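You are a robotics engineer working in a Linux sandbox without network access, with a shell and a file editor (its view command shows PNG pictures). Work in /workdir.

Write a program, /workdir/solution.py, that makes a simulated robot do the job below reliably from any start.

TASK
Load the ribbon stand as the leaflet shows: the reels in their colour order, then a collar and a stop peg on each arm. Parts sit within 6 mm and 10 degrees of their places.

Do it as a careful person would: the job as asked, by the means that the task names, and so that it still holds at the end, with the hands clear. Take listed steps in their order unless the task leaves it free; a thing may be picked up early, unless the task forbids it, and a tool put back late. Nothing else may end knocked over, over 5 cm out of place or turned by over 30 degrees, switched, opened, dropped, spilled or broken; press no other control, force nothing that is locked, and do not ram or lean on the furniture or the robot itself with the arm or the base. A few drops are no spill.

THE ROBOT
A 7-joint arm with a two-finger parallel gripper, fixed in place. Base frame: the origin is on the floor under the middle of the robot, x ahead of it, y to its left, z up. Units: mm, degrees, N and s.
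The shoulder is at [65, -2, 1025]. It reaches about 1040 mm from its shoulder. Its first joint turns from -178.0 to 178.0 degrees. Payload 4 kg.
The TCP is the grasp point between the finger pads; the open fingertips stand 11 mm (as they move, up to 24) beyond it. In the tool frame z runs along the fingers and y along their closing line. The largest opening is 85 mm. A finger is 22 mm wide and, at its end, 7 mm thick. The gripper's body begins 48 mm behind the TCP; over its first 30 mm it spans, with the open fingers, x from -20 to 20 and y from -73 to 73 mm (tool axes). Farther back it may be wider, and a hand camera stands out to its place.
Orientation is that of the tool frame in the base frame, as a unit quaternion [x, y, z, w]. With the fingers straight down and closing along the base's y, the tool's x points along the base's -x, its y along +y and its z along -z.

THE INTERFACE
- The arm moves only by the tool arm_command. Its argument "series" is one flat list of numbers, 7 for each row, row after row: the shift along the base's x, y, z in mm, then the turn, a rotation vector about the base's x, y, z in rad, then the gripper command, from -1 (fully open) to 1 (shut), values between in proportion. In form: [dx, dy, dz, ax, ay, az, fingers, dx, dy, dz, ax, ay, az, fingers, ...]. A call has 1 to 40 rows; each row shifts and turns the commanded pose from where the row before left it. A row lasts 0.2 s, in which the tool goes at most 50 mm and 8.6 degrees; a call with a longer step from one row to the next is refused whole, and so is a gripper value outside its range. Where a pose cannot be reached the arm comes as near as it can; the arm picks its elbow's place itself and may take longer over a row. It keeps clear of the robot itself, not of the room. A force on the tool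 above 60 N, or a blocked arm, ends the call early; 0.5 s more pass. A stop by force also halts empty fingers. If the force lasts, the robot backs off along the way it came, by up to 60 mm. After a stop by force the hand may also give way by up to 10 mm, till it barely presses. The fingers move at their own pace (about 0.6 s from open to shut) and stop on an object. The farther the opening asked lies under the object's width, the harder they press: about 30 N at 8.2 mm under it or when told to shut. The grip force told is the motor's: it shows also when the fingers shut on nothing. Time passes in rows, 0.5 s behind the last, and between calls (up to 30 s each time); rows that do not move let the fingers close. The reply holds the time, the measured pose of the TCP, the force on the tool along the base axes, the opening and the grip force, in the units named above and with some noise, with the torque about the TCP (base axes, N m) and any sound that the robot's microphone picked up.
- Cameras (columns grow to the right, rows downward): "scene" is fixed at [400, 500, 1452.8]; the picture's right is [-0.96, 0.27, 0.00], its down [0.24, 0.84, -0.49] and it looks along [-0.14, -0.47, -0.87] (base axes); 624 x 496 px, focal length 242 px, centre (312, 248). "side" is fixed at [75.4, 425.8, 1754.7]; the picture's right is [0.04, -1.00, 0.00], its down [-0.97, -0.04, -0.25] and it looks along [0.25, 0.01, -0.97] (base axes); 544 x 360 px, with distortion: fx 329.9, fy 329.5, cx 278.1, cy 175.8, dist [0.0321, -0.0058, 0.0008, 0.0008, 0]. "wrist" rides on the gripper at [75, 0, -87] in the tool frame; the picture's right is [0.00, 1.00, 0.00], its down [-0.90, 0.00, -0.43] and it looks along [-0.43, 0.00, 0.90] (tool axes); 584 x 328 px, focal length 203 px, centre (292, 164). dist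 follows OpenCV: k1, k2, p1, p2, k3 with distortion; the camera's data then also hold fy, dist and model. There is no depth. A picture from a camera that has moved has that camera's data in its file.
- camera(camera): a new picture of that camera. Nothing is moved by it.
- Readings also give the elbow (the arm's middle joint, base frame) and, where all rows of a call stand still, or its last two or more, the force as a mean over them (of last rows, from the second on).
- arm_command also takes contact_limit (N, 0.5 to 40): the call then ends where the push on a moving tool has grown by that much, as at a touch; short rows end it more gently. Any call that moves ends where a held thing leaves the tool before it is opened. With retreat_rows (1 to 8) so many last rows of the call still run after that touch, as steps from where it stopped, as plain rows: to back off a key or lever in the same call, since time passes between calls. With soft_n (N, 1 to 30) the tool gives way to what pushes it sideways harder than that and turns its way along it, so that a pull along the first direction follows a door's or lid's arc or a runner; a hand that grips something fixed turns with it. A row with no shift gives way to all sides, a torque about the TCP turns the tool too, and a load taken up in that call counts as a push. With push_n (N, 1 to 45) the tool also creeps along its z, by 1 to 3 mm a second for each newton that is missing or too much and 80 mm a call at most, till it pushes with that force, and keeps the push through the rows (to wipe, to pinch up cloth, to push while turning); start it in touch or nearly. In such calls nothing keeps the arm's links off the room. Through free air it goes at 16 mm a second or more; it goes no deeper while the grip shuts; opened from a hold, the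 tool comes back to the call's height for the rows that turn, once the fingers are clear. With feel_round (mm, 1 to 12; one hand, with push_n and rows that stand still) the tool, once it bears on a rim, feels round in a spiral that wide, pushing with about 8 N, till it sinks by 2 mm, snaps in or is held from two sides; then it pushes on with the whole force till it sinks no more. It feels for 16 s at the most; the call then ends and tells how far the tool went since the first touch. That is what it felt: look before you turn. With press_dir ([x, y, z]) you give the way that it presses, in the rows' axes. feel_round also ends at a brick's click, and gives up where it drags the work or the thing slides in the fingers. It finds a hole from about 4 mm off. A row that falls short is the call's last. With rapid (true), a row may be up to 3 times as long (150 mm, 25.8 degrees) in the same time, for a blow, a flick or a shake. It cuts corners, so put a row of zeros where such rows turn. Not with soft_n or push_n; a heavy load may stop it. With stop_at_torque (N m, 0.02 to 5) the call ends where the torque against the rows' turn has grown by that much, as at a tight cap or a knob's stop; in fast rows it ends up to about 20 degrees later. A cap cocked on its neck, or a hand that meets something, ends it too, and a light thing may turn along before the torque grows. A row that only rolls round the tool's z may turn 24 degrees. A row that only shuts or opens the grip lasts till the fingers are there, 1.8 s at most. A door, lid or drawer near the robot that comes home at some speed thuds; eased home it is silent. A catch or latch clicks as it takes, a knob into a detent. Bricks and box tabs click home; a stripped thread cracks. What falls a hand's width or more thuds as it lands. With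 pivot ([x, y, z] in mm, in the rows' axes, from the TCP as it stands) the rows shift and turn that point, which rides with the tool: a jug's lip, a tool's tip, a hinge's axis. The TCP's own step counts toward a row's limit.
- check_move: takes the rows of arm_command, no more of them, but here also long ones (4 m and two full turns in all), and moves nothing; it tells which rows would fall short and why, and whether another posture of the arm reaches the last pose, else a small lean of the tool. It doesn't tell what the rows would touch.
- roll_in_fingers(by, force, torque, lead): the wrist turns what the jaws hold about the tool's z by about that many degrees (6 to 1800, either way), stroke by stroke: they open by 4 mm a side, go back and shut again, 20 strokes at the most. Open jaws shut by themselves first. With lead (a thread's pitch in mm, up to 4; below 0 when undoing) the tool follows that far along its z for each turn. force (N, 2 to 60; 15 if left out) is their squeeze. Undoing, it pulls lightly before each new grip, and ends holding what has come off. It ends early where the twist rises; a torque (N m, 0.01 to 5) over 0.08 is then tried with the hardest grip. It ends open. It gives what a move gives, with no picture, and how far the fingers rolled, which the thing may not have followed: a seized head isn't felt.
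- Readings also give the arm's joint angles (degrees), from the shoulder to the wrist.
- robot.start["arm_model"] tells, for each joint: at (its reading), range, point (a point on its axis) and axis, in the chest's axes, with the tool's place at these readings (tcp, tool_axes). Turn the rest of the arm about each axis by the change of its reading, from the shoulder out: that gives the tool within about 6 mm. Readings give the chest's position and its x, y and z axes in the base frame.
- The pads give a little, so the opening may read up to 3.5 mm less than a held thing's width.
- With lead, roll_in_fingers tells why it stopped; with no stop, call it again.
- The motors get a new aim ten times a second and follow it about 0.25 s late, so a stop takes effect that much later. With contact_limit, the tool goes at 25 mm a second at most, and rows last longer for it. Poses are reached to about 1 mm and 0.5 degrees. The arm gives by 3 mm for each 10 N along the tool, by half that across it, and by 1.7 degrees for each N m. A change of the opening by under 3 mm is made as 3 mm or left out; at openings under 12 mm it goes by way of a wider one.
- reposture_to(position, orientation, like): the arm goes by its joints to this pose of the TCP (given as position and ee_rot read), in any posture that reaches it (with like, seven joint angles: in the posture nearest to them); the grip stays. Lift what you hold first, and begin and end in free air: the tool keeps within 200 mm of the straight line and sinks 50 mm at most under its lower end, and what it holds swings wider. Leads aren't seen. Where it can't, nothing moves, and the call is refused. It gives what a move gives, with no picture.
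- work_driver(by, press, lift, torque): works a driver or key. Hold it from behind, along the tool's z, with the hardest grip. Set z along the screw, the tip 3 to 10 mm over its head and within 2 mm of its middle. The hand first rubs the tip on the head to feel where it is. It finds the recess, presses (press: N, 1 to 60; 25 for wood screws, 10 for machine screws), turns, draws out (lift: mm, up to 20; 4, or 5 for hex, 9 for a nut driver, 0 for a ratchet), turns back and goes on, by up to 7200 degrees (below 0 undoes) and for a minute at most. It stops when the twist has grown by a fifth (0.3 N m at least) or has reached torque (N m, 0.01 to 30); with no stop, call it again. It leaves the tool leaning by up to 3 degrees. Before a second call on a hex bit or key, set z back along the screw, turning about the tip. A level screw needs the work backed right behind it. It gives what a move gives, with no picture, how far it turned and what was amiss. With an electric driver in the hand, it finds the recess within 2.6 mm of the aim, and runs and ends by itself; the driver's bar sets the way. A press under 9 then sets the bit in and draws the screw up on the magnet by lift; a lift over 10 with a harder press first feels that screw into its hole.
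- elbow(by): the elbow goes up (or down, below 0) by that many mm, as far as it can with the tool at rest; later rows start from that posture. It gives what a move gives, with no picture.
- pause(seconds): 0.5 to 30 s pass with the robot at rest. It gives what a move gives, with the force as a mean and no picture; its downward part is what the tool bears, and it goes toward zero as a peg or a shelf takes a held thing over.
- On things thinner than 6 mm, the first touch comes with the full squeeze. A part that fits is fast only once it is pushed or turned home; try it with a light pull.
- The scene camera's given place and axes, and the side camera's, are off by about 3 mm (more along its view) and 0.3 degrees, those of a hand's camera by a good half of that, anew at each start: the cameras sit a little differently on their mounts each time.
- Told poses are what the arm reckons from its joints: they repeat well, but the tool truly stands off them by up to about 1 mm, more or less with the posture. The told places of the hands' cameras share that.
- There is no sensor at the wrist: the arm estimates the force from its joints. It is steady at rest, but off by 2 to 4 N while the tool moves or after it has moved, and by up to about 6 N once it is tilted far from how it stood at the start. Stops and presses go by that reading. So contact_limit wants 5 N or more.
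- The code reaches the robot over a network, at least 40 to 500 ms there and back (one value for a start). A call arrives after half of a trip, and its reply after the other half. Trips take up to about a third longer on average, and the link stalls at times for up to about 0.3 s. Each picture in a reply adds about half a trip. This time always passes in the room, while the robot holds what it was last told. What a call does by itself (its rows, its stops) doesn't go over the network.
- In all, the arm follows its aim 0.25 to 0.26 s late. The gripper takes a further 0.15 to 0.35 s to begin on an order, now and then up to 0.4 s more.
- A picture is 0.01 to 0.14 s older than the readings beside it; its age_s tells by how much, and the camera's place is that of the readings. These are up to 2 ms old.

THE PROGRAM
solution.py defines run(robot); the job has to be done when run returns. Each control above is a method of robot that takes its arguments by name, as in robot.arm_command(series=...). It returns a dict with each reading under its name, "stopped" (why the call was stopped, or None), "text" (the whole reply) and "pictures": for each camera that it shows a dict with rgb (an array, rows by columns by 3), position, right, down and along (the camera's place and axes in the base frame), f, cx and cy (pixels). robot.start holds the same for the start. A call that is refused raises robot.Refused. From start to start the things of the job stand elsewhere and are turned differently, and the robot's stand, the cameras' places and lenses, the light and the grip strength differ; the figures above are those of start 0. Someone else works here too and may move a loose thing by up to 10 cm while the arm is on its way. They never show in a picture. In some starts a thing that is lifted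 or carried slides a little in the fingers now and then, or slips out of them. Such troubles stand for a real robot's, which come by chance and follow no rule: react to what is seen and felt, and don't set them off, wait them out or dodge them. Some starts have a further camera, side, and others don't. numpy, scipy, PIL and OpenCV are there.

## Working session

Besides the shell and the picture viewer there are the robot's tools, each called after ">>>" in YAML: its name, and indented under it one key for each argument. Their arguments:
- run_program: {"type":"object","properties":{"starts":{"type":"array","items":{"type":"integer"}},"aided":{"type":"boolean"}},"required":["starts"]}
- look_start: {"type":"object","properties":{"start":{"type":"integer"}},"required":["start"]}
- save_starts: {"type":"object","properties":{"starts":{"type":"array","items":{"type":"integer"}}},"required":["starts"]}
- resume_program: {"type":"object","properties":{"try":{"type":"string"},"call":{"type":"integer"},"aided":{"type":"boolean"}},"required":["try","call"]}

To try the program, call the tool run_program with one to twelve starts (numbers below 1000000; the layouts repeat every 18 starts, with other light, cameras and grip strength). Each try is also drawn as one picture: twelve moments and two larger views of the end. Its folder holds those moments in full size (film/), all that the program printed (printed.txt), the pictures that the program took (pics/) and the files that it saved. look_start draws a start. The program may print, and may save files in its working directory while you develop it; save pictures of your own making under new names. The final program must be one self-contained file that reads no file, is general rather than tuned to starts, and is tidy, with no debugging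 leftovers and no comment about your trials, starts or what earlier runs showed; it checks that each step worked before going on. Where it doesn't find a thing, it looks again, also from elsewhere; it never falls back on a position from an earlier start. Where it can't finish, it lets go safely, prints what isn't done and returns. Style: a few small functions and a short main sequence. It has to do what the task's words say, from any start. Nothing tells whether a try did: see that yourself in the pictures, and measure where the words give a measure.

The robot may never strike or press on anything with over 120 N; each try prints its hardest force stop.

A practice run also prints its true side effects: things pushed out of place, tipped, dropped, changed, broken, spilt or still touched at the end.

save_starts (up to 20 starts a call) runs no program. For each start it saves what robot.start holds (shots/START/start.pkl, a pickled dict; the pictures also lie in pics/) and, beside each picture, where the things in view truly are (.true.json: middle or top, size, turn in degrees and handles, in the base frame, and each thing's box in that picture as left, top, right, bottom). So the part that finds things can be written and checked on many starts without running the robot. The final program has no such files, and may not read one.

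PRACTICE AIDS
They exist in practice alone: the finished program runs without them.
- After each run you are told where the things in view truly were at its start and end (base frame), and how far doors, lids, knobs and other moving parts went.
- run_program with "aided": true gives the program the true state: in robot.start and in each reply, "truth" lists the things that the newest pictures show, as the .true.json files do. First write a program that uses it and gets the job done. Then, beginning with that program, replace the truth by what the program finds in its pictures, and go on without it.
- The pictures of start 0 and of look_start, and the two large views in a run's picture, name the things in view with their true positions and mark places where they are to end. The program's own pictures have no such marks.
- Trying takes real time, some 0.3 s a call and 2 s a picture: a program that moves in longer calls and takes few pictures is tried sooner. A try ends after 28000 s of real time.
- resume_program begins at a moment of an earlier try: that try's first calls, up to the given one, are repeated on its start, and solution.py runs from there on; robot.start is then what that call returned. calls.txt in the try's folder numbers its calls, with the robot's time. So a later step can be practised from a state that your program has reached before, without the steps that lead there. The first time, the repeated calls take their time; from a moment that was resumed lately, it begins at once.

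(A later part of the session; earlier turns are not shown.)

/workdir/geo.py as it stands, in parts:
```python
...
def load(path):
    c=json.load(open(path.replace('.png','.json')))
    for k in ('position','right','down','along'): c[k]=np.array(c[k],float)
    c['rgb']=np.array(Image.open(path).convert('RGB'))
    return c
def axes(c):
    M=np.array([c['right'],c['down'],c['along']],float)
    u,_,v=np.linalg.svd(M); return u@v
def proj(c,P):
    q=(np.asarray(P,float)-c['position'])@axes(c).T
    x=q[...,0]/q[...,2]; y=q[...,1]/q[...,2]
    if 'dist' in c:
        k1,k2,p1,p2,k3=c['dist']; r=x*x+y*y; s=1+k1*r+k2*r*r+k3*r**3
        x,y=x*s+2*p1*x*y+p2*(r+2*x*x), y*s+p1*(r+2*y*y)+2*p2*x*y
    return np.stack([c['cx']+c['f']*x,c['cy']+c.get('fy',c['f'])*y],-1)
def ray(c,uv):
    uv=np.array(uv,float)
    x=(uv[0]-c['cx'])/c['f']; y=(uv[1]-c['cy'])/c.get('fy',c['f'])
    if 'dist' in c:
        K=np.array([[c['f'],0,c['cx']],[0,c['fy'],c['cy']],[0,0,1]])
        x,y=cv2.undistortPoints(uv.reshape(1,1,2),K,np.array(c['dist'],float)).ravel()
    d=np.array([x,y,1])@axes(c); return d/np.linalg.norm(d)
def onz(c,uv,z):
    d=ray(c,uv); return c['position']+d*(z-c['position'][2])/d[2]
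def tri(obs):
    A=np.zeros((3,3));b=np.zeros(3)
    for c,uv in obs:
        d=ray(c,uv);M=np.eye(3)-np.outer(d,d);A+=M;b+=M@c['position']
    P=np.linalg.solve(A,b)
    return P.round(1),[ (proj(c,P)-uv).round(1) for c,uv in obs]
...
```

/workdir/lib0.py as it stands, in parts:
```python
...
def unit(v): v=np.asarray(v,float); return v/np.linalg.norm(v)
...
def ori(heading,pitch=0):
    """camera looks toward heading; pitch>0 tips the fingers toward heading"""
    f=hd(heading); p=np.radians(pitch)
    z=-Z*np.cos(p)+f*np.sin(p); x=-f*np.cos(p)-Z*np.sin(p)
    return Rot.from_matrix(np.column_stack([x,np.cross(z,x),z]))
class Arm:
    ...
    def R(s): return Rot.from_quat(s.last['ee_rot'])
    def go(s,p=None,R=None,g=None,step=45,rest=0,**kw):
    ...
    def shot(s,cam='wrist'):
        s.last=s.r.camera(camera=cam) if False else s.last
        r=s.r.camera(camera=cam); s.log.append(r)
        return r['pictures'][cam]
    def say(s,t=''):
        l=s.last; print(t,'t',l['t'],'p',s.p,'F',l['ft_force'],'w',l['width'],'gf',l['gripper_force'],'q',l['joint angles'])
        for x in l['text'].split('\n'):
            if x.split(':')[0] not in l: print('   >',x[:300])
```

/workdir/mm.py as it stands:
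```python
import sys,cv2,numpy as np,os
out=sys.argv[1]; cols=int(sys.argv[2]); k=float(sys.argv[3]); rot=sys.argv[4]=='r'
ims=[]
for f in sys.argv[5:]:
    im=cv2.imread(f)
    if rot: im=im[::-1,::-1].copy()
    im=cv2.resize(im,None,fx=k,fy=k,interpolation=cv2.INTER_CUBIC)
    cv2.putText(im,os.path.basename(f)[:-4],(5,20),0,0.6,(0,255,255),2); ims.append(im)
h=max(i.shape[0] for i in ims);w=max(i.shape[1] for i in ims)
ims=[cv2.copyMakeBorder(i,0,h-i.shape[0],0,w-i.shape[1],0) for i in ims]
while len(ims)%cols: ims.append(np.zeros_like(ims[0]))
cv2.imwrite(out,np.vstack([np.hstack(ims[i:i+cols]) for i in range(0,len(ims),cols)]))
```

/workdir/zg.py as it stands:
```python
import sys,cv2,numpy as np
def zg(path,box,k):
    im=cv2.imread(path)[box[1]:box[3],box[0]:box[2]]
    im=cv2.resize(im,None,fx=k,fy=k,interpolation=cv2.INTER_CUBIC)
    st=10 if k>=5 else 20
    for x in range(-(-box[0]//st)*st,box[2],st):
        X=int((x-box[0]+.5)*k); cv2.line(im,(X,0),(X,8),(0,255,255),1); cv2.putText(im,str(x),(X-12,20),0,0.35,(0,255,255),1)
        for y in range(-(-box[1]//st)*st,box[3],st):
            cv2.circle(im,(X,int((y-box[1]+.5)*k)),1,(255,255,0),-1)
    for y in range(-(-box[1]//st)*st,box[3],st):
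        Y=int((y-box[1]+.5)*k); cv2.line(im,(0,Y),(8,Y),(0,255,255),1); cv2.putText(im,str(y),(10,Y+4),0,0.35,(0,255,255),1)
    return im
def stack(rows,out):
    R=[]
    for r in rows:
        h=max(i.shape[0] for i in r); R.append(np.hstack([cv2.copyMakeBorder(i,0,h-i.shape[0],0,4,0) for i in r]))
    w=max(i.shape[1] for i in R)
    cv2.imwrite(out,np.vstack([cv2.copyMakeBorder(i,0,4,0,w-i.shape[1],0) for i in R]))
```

View /workdir/runs/004_start0/film.png

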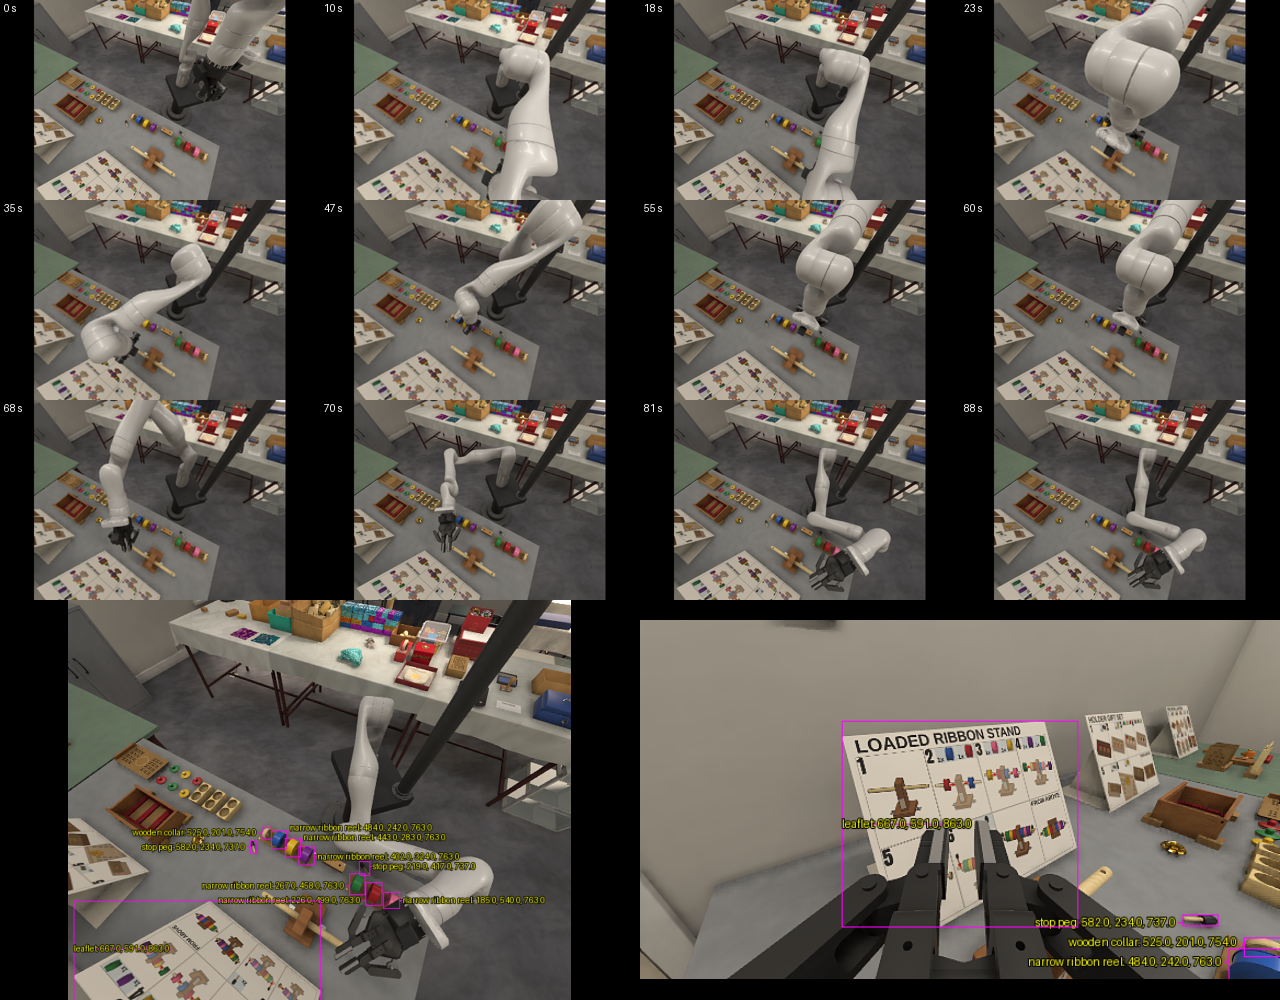

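View /workdir/v/a.png

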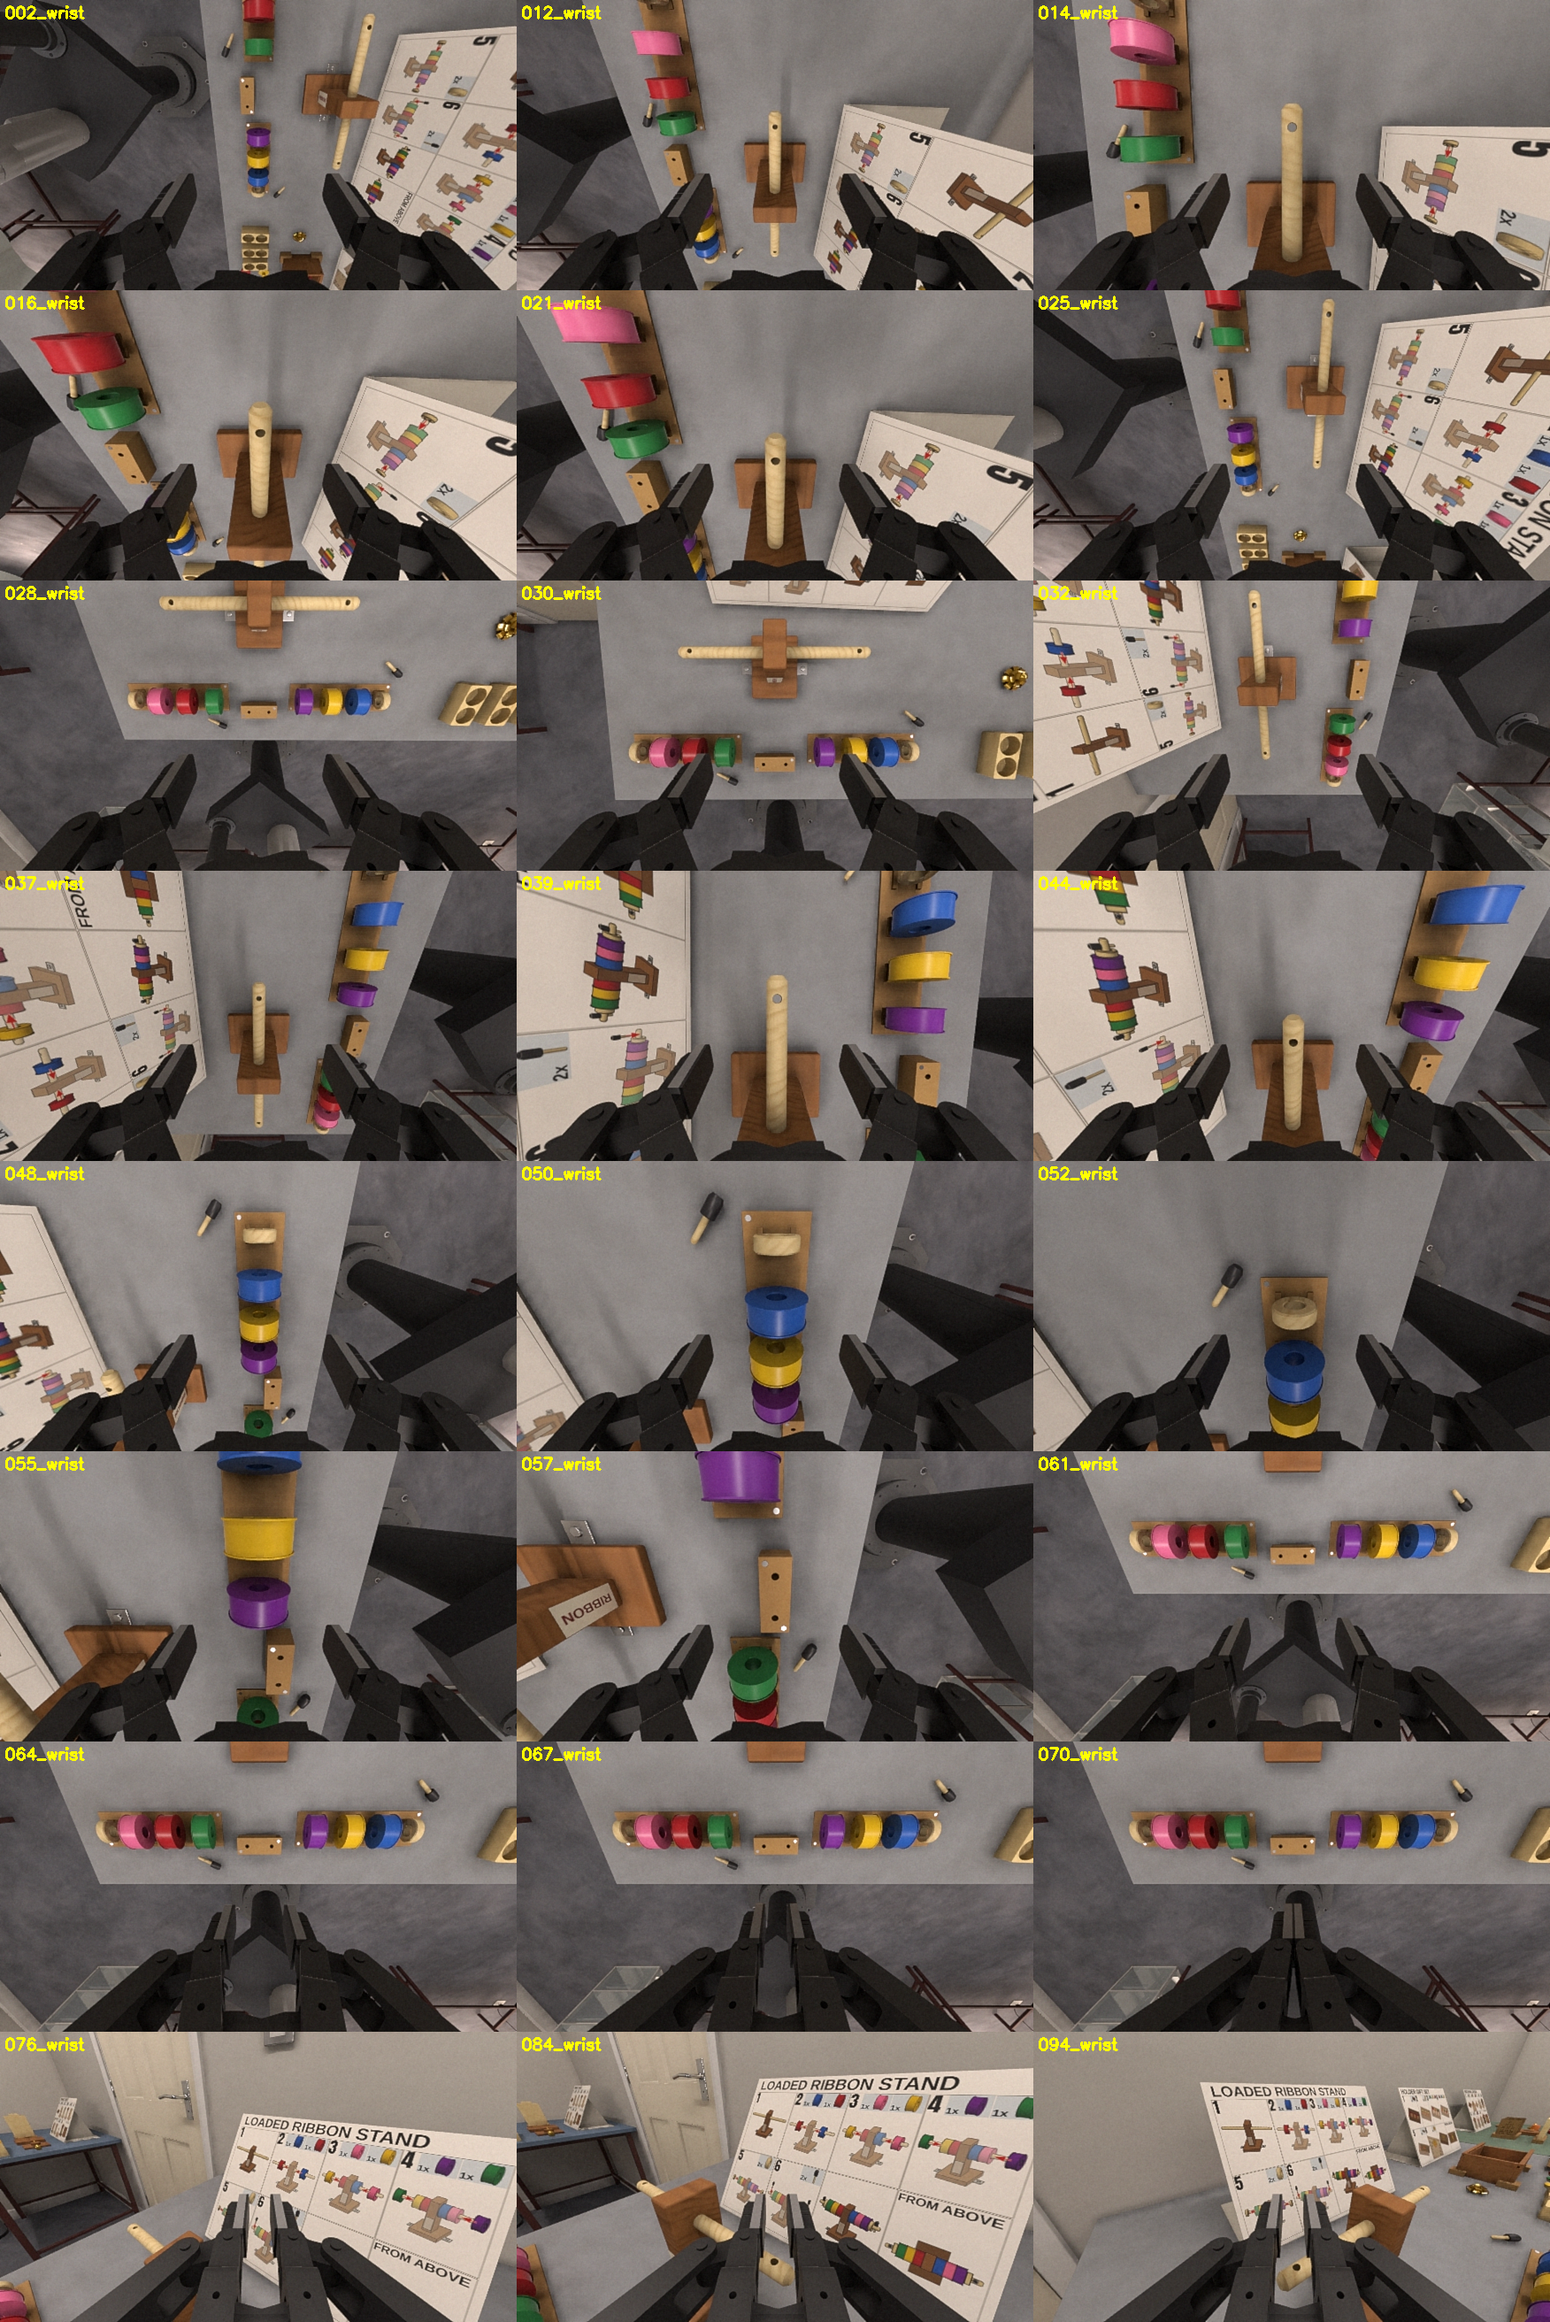

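```bash
cd /workdir; cat > t2.py <<'E'
from geo import *
import glob
from scipy.optimize import least_squares
from scipy.spatial.transform import Rotation as Rot
np.set_printoptions(precision=2,suppress=True,linewidth=160)
fs=sorted(glob.glob('runs/004_start0/pics/*wrist.png'))[1:-3]
P0=np.array([[535.2,423.4,848.5],[368.6,590.8,848.5],[302.1,387.9,763.1],[333.1,357,763.2]])
obs=[]
for f in fs:
    if f[-13:-10] in('014','039','064','067','070'): continue
    c=load(f); g=c['rgb'].astype(float)[...,0]
    for k,P in enumerate(P0):
        uv=proj(c,P); d=(P-c['position'])@c['along']; r=3.5*c['f']/d
        if d<0 or not(15<uv[0]<570 and 12<uv[1]<315): continue
        x,y=uv.astype(int); R=int(r*1.5+3)
        w=g[y-R:y+R+1,x-R:x+R+1]
        hi=np.percentile(w,70); 
        if hi<100: continue
        lab=cv2.connectedComponents((w<hi*0.6).astype(np.uint8))[1]
        yy,xx=np.mgrid[y-R:y+R+1,x-R:x+R+1]
        dd=np.hypot(xx+.5-uv[0],yy+.5-uv[1]); dd[lab==0]=99
        if dd.min()>3: continue
        m=lab==lab.flat[dd.argmin()]
        if m[0].any() or m[-1].any() or m[:,0].any() or m[:,-1].any(): continue
        md=cv2.dilate(m.astype(np.uint8),np.ones((3,3)))>0
        lo=w[m].min(); wt=np.clip((hi*.9-w)/(hi*.9-lo),0,1)*md
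        q=np.array([(wt*xx).sum(),(wt*yy).sum()])/wt.sum()+.5
        ray_=unit=(P-c['position'])/np.linalg.norm(P-c['position'])
        area=wt.sum()*(d/c['f'])**2*(ray_@c['along'])/abs(ray_[2])
        obs.append((c,k,q,f[-13:-10],2*np.sqrt(area/np.pi)))
def cal(c,x):
    A=axes(c); c=dict(c); c['position']=c['position']+x[:3]@A
    A=Rot.from_rotvec(np.radians(x[3:6])).as_matrix()@A
    c['right'],c['down'],c['along']=A; return c
def res(x,w=1):
    P=x[6:].reshape(-1,3)
    return np.concatenate([proj(cal(c,x),P[k])-q for c,k,q,*_ in obs]+[x[:3]/2*.3*w,x[3:6]/.2*.3*w])
for w in (1000,1):
    s=least_squares(res,np.r_[np.zeros(6),P0.ravel()],args=(w,),loss='soft_l1',f_scale=.5)
    print(s.x[:6]); P=s.x[6:].reshape(-1,3); print(P, np.linalg.norm(P[0]-P[1]),np.linalg.norm(P[2]-P[3]), np.sqrt((s.fun[:-6]**2).mean()))
    print(np.sqrt(np.diag(np.linalg.inv(s.jac.T@s.jac)))*.3)
for o,r in zip(obs,s.fun.reshape(-1,2)): print(o[3],o[1],o[2],r,round(o[4],2))
np.save('cal0.npy',s.x)
E
python3 t2.py; python3 -c "
from zg import *
p='runs/004_start0/pics/%03d_wrist.png'
stack([[zg(p%14,(230,100,350,310),5),zg(p%16,(230,110,350,320),5),zg(p%52,(190,100,350,310),5)],[zg(p%50,(180,20,350,220),5),zg(p%57,(230,100,360,290),5)]],'v/a.png')"
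```

```text
[-0.  0.  0.  0.  0. -0.]
[[535.98 422.8  848.62]
 [369.43 591.19 847.68]
 [302.04 387.85 761.96]
 [333.19 356.44 762.19]] 236.84591982328664 44.24050638566843 0.41605544006013556
[0.   0.   0.   0.   0.   0.   0.17 0.2  0.22 0.13 0.13 0.25 0.17 0.17 0.23 0.16 0.15 0.21]
[-1.02 -0.84  2.47  0.09 -0.07  0.  ]
[[535.88 423.17 846.47]
 [369.07 590.47 846.06]
 [302.38 388.17 760.56]
 [333.45 356.95 760.58]] 236.24607861178927 44.04396711405741 0.1631500146159479
[0.25 0.34 0.58 0.04 0.04 0.03 0.15 0.18 0.63 0.18 0.15 0.6  0.16 0.16 0.62 0.15 0.15 0.62]
002 0 [382.87 184.55] [-0.31 -0.14] 5.43
002 1 [417.72  30.94] [-0.11 -0.26] 5.76
002 2 [279.05  97.69] [-0.05 -0.26] 5.62
002 3 [279.63 120.65] [-0.1  -0.19] 5.21
012 0 [291.84 284.9 ] [-0.11 -0.15] 5.02
012 1 [292.09 143.51] [-0.02 -0.28] 5.63
012 2 [177.54 180.35] [-0.06 -0.06] 5.5
012 3 [183.63 202.13] [-0.1  -0.09] 5.91
016 1 [294.26 161.39] [0.12 0.29] 6.02
016 2 [136.55 185.98] [0.04 0.13] 5.69
016 3 [151.22 210.58] [0.   0.18] 5.64
021 1 [292.5  192.99] [ 0.17 -0.03] 5.86
021 2 [139.32 218.54] [0.13 0.1 ] 5.91
021 3 [150.04 244.42] [0.08 0.07] 5.78
025 0 [321.34 194.3 ] [ 0.12 -0.13] 4.85
025 1 [334.32  27.05] [-0.2  -0.03] 5.46
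025 2 [212.67 100.52] [-0.06 -0.12] 5.56
025 3 [216.49 125.03] [ 0.02 -0.08] 5.78
028 0 [393.2   24.99] [0.02 0.07] 5.53
028 1 [193.36  24.69] [-0.12  0.  ] 5.64
028 2 [281.51 148.84] [-0.13  0.12] 5.37
028 3 [303.89 148.95] [-0.1   0.12] 5.9
030 0 [387.5   79.57] [0.43 0.12] 5.5
030 1 [195.36  79.57] [ 0.24 -0.05] 5.43
030 2 [279.03 207.94] [0.08 0.1 ] 5.81
030 3 [304.25 207.93] [0.12 0.09] 5.5
032 0 [249.48  27.96] [0.46 0.46] 5.08
032 1 [262.04 195.14] [ 0.23 -0.02] 5.3
032 2 [366.72 125.82] [0.16 0.17] 5.51
032 3 [370.69 101.34] [0.15 0.23] 5.52
037 0 [292.77 144.5 ] [ 0.11 -0.12] 5.72
037 1 [292.29 285.01] [ 0.19 -0.07] 5.09
037 2 [400.67 202.51] [0.09 0.06] 5.36
037 3 [406.89 180.87] [0.12 0.04] 5.66
044 0 [293.93 194.17] [-0.24 -0.05] 5.95
044 3 [446.94 220.22] [-0.13  0.1 ] 5.82
048 0 [122.9  258.52] [-0.45  0.06] 5.96
048 2 [307.55 273.69] [0.01 0.13] 5.74
048 3 [308.61 254.83] [0.02 0.1 ] 5.74
050 3 [312.66 303.58] [ 0.04 -0.07] 5.57
055 2 [314.71 264.09] [-0.02 -0.22] 5.98
055 3 [317.08 233.42] [ 0.01 -0.21] 6.27
057 2 [292.06 188.68] [-0.25 -0.14] 6.29
057 3 [292.29 141.75] [-0.26 -0.1 ] 6.41
061 2 [279.49 118.55] [-0.06  0.1 ] 5.76
061 3 [307.1  118.56] [-0.05  0.08] 5.56
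```

View /workdir/v/a.png

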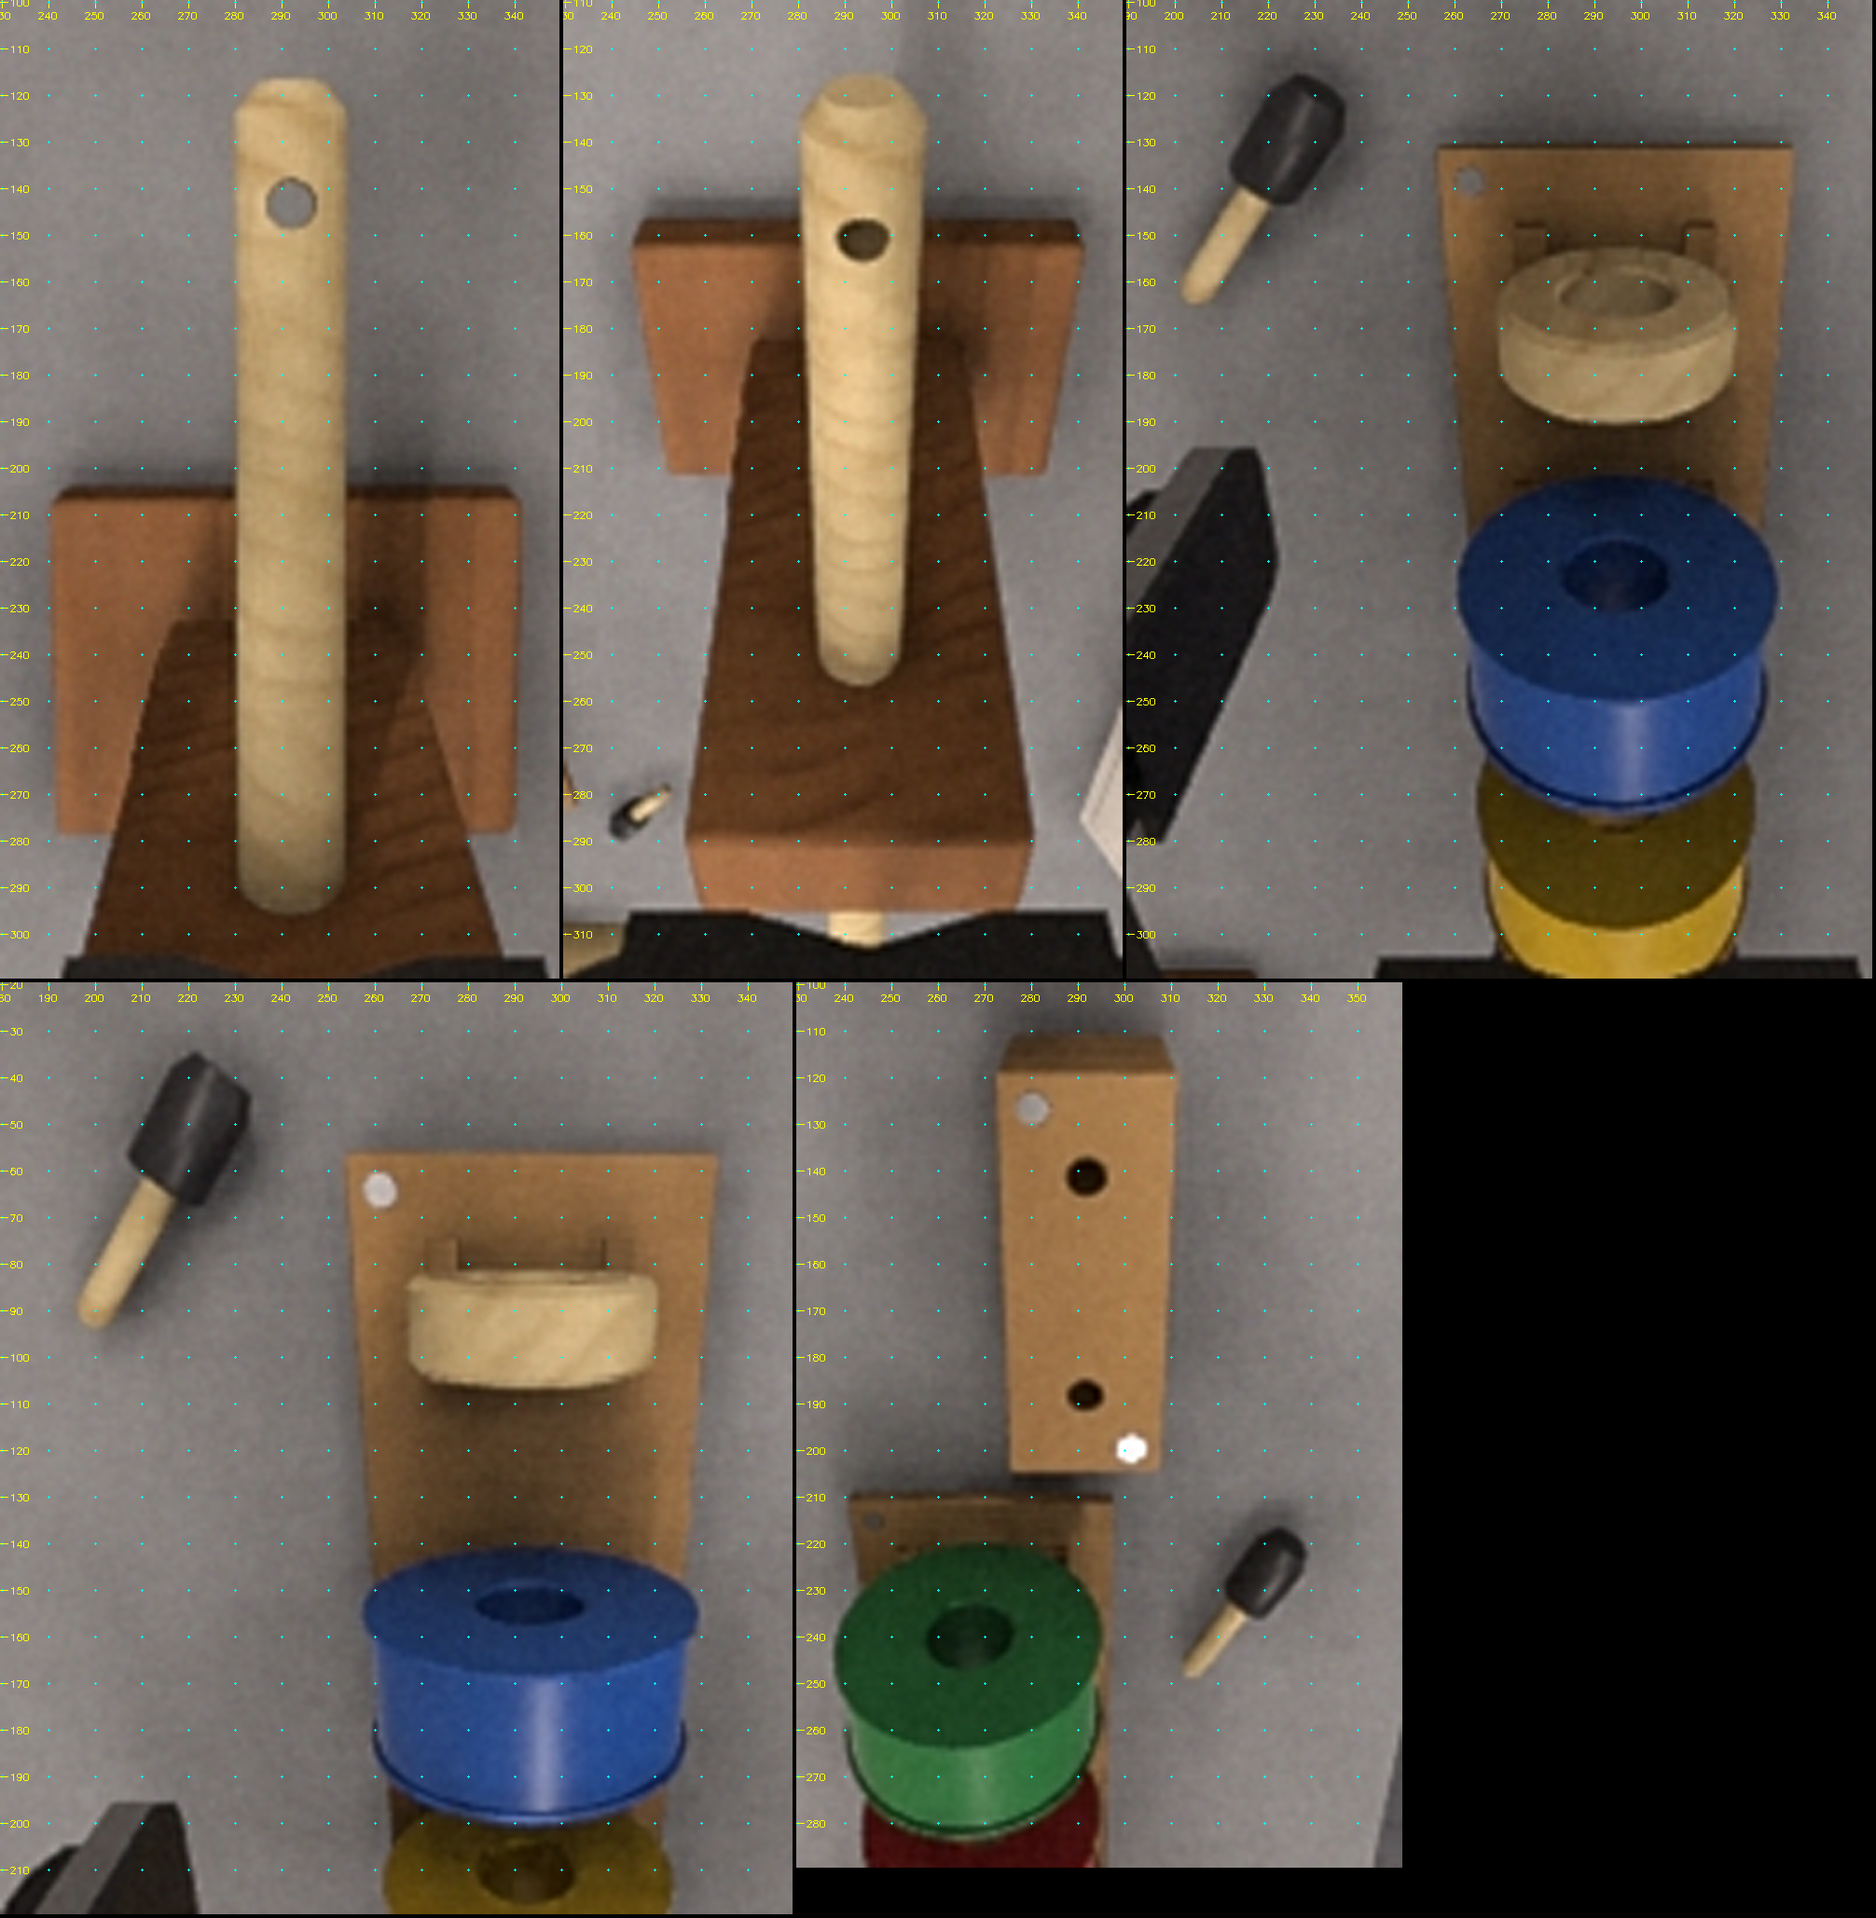

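```bash
cd /workdir; cat > t3.py <<'E'
from geo import *
from scipy.spatial.transform import Rotation as Rot
np.set_printoptions(precision=2,suppress=True,linewidth=160)
x=np.load('cal0.npy'); P=x[6:].reshape(-1,3)
def cal(c):
    A=axes(c); c=dict(c); c['position']=c['position']+x[:3]@A
    A=Rot.from_rotvec(np.radians(x[3:6])).as_matrix()@A
    c['right'],c['down'],c['along']=A; return c
p='runs/004_start0/pics/%03d_wrist.png'
L=lambda i:cal(load(p%i))
M=(P[0]+P[1])/2; u=P[1]-P[0]; u[2]=0;u/=np.linalg.norm(u); n=np.array([u[1],-u[0],0])
loc=lambda q:np.array([(q-M)@u,(q-M)@n,q[2]])
def onu(c,uv,s):
    d=ray(c,np.array(uv)+.5); return loc(c['position']+d*((M+s*u-c['position'])@u)/(d@u))
def oz(c,uv,z): return loc(onz(c,np.array(uv)+.5,z))
c=L(14)
print('rod edges',oz(c,(280.2,150),839),oz(c,(303.8,150),839),'end',oz(c,(292,116.3),843),oz(c,(280.3,123),839))
print('hole',oz(c,(286.7,143),831.7),oz(c,(297.4,143),831.7),oz(c,(292,137.8),831.3),oz(c,(292,148.6),831.3))
print('junction',oz(c,(292,295.5),846.5))
c=L(16); j=oz(c,(293.5,256.6),846.5); print('junction',j)
print('post top',onu(c,(256,280),j[0]),onu(c,(331,280),j[0]),'base',onu(c,(271,172.5),j[0]))
print('base plate',oz(c,(245,152),745),oz(c,(341,152),745))
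c=L(50)
for uv in [(218,38),(213.5,64),(199.5,93.5),(222,34.5),(233.5,44)]: print('peg',oz(c,uv,736.5))
c=L(52)
for uv in [(230,117),(217,141.5),(203.5,164.5),(211.5,136),(223.5,143.5)]: print('peg',oz(c,uv,736.5))
a=load('shots/0/pics/000_side.png');b=load('runs/004_start0/pics/087_scene.png')
E
python3 t3.py;  python3 mm.py v/a.png 3 1 n runs/004_start0/pics/0{59,65,71,77,87}_scene.png runs/004_start0/pics/078_side.png
```

```text
rod edges [113.88  -7.77 839.  ] [113.88   8.08 839.  ] end [135.57   0.09 843.  ] [131.74  -7.61 839.  ]
hole [118.61  -3.5  831.7 ] [118.61   4.05 831.7 ] [122.26   0.24 831.3 ] [114.66   0.24 831.3 ]
junction [ 15.36   0.1  846.5 ]
junction [ 15.12   0.38 846.5 ]
post top [ 15.12 -30.05 866.33] [ 15.12  30.55 866.24] base [ 15.12 -29.66 725.89]
base plate [ 60.43 -55.69 745.  ] [ 60.55  56.06 745.  ]
peg [-305.68 -108.21  736.5 ]
peg [-288.18 -102.05  736.5 ]
peg [-266.08  -86.9   736.5 ]
peg [-307.93 -111.51  736.5 ]
peg [-301.85 -119.35  736.5 ]
peg [-307.71 -114.72  736.5 ]
peg [-287.62 -101.29  736.5 ]
peg [-266.63  -86.14  736.5 ]
peg [-292.35  -97.6   736.5 ]
peg [-285.86 -106.38  736.5 ]
```

View /workdir/v/a.png

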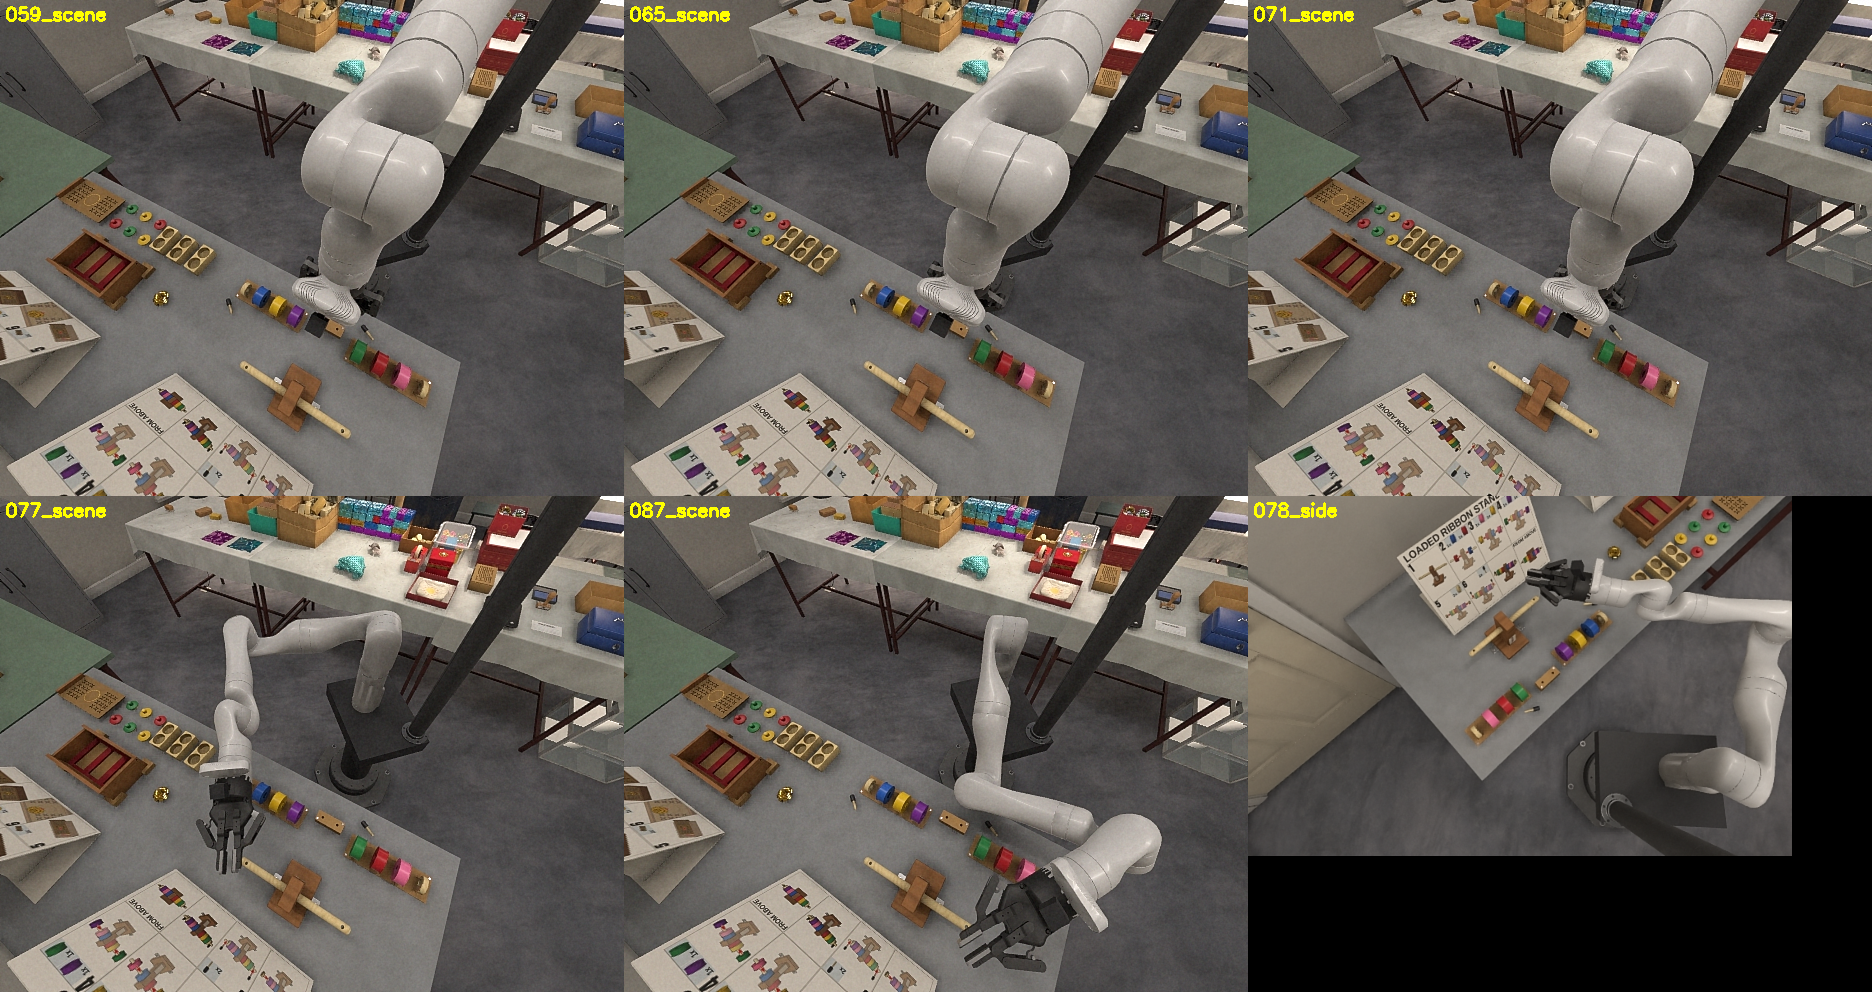

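```bash
cd /workdir; python3 -c "
from geo import *
a=load('shots/0/pics/000_side.png');b=load('runs/004_start0/pics/087_scene.png')
print(tri([(a,(364,312)),(b,(415,243))]))
for z in (900,1100,1300): print(onz(b,(575,0),z),onz(a,(450,355),z))
"
cat >> lib0.py <<'E'
from scipy.optimize import least_squares
class Kin:
    def __init__(s,start):
        s.m=start['arm_model']; s.c=np.array(start['chest position']); s.A=np.array(start['chest axes'],float).T
    def fk(s,q):
        m=s.m; p=np.array(m['tcp'],float); R=np.array(m['tool_axes'],float).T
        for i in range(6,-1,-1):
            T=Rot.from_rotvec(np.radians(q[i]-m['at'][i])*unit(m['axis'][i])).as_matrix()
            p=T@(p-m['point'][i])+m['point'][i]; R=T@R
        return s.c+s.A@p, Rot.from_matrix(s.A@R)
    def ik(s,p,R):
        W=p-R.apply([0,0,310]); az=np.degrees(np.arctan2(W[1],W[0]-60))
        full=lambda x:np.insert(x,2,0)
        def res(x):
            P,Q=s.fk(full(x)); return np.r_[P-p,300*(Q*R.inv()).as_rotvec()]
        x=-R.apply([1,0,0]); j7=(180-az+np.degrees(np.arctan2(x[1],x[0]))+180)%360-180
        f=least_squares(res,[az,30,70,0,80,j7])
        return (full(f.x)+180)%360-180, np.linalg.norm(f.fun)
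def repost(a,p,R):
    q,e=a.k.ik(np.array(p,float),R)
    a.last=a.r.reposture_to(position=[float(x) for x in p],orientation=[float(x) for x in R.as_quat()],like=[float(x) for x in q])
    print('like',q,round(e,1)); a.say('repost')
def grip(w): return 1-2*w/85.2
E
cat lib0.py > solution.py; cat >> solution.py <<'E'
def run(robot):
    a=Arm(robot); a.k=Kin(robot.start)
    HR=np.array([535.88,423.17,846.3]); HL=np.array([369.07,590.47,846.3]); M=(HR+HL)/2-Z*7.6; u=unit(HL-HR)
    def truth(name,near):
        r=robot.camera(camera='wrist')
        c=[t for t in r.get('truth',[]) if name in t['name']]
        t=min(c,key=lambda t:np.linalg.norm(np.array(t['centre'])[:2]-near[:2])); print(t); return t
    jobs=[('reel',(484,242,763),-1,15),('reel',(226,499,763),1,15),('reel',(185,540,763),-1,41),('reel',(443,283,763),1,41),('reel',(402,324,763),-1,67),('reel',(267,458,763),1,67),('collar',(525,201,754),-1,93),('collar',(144,581,754),1,93)]
    for name,c,side,seat in jobs:
        c=np.array(c,float); o=u*side; h=np.degrees(np.arctan2(-o[1],-o[0])); R=ori(h)
        half,off,up=(13,0,7) if name=='reel' else (7,5.5,14)
        repost(a,c+Z*170,R)
        a.go(c+Z*80,R,g=-1,rest=1); t=truth(name,c); c=np.array(t['centre'],float)
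        a.go(c+o*off+Z*up,R,rest=1); a.say('down')
        a.go(g=1); a.say('grip'); a.shot()
        a.go(c+o*off+Z*(up+80),R); a.say('up'); a.shot()
        d=M+o*off+Z*up
        a.go(d+o*(136+half+15),R,rest=1); a.say('front'); a.shot()
        a.go(d+o*(136+half-15),R,contact_limit=6); a.say('on')
        a.go(d+o*(seat+half+8),R); a.say('near')
        a.go(d+o*(seat+half-3),R,step=3,contact_limit=6); a.say('seat'); print('at',(a.p-d)@o-half)
        a.go(rest=2); a.say('rest'); print('at',(a.p-d)@o-half)
        a.go(g=grip(75 if name=='reel' else 60)); a.say('open')
        a.go(a.p+o*3+Z*80,rest=1); truth(name,d)
E
```

```text
(array([-53.1, 183.1, 739.5]), [array([-2.5,  0.8]), array([-1.4, -1.7])])
[-1741.58369651 -1052.61416438   900.        ] [-113.27685939   21.41663251  900.        ]
[-966.77049228 -490.88689796 1100.        ] [ -69.12643014  116.04243513 1100.        ]
[-191.95728804   70.84036846 1300.        ] [ -24.9760009   210.66823775 1300.        ]
```

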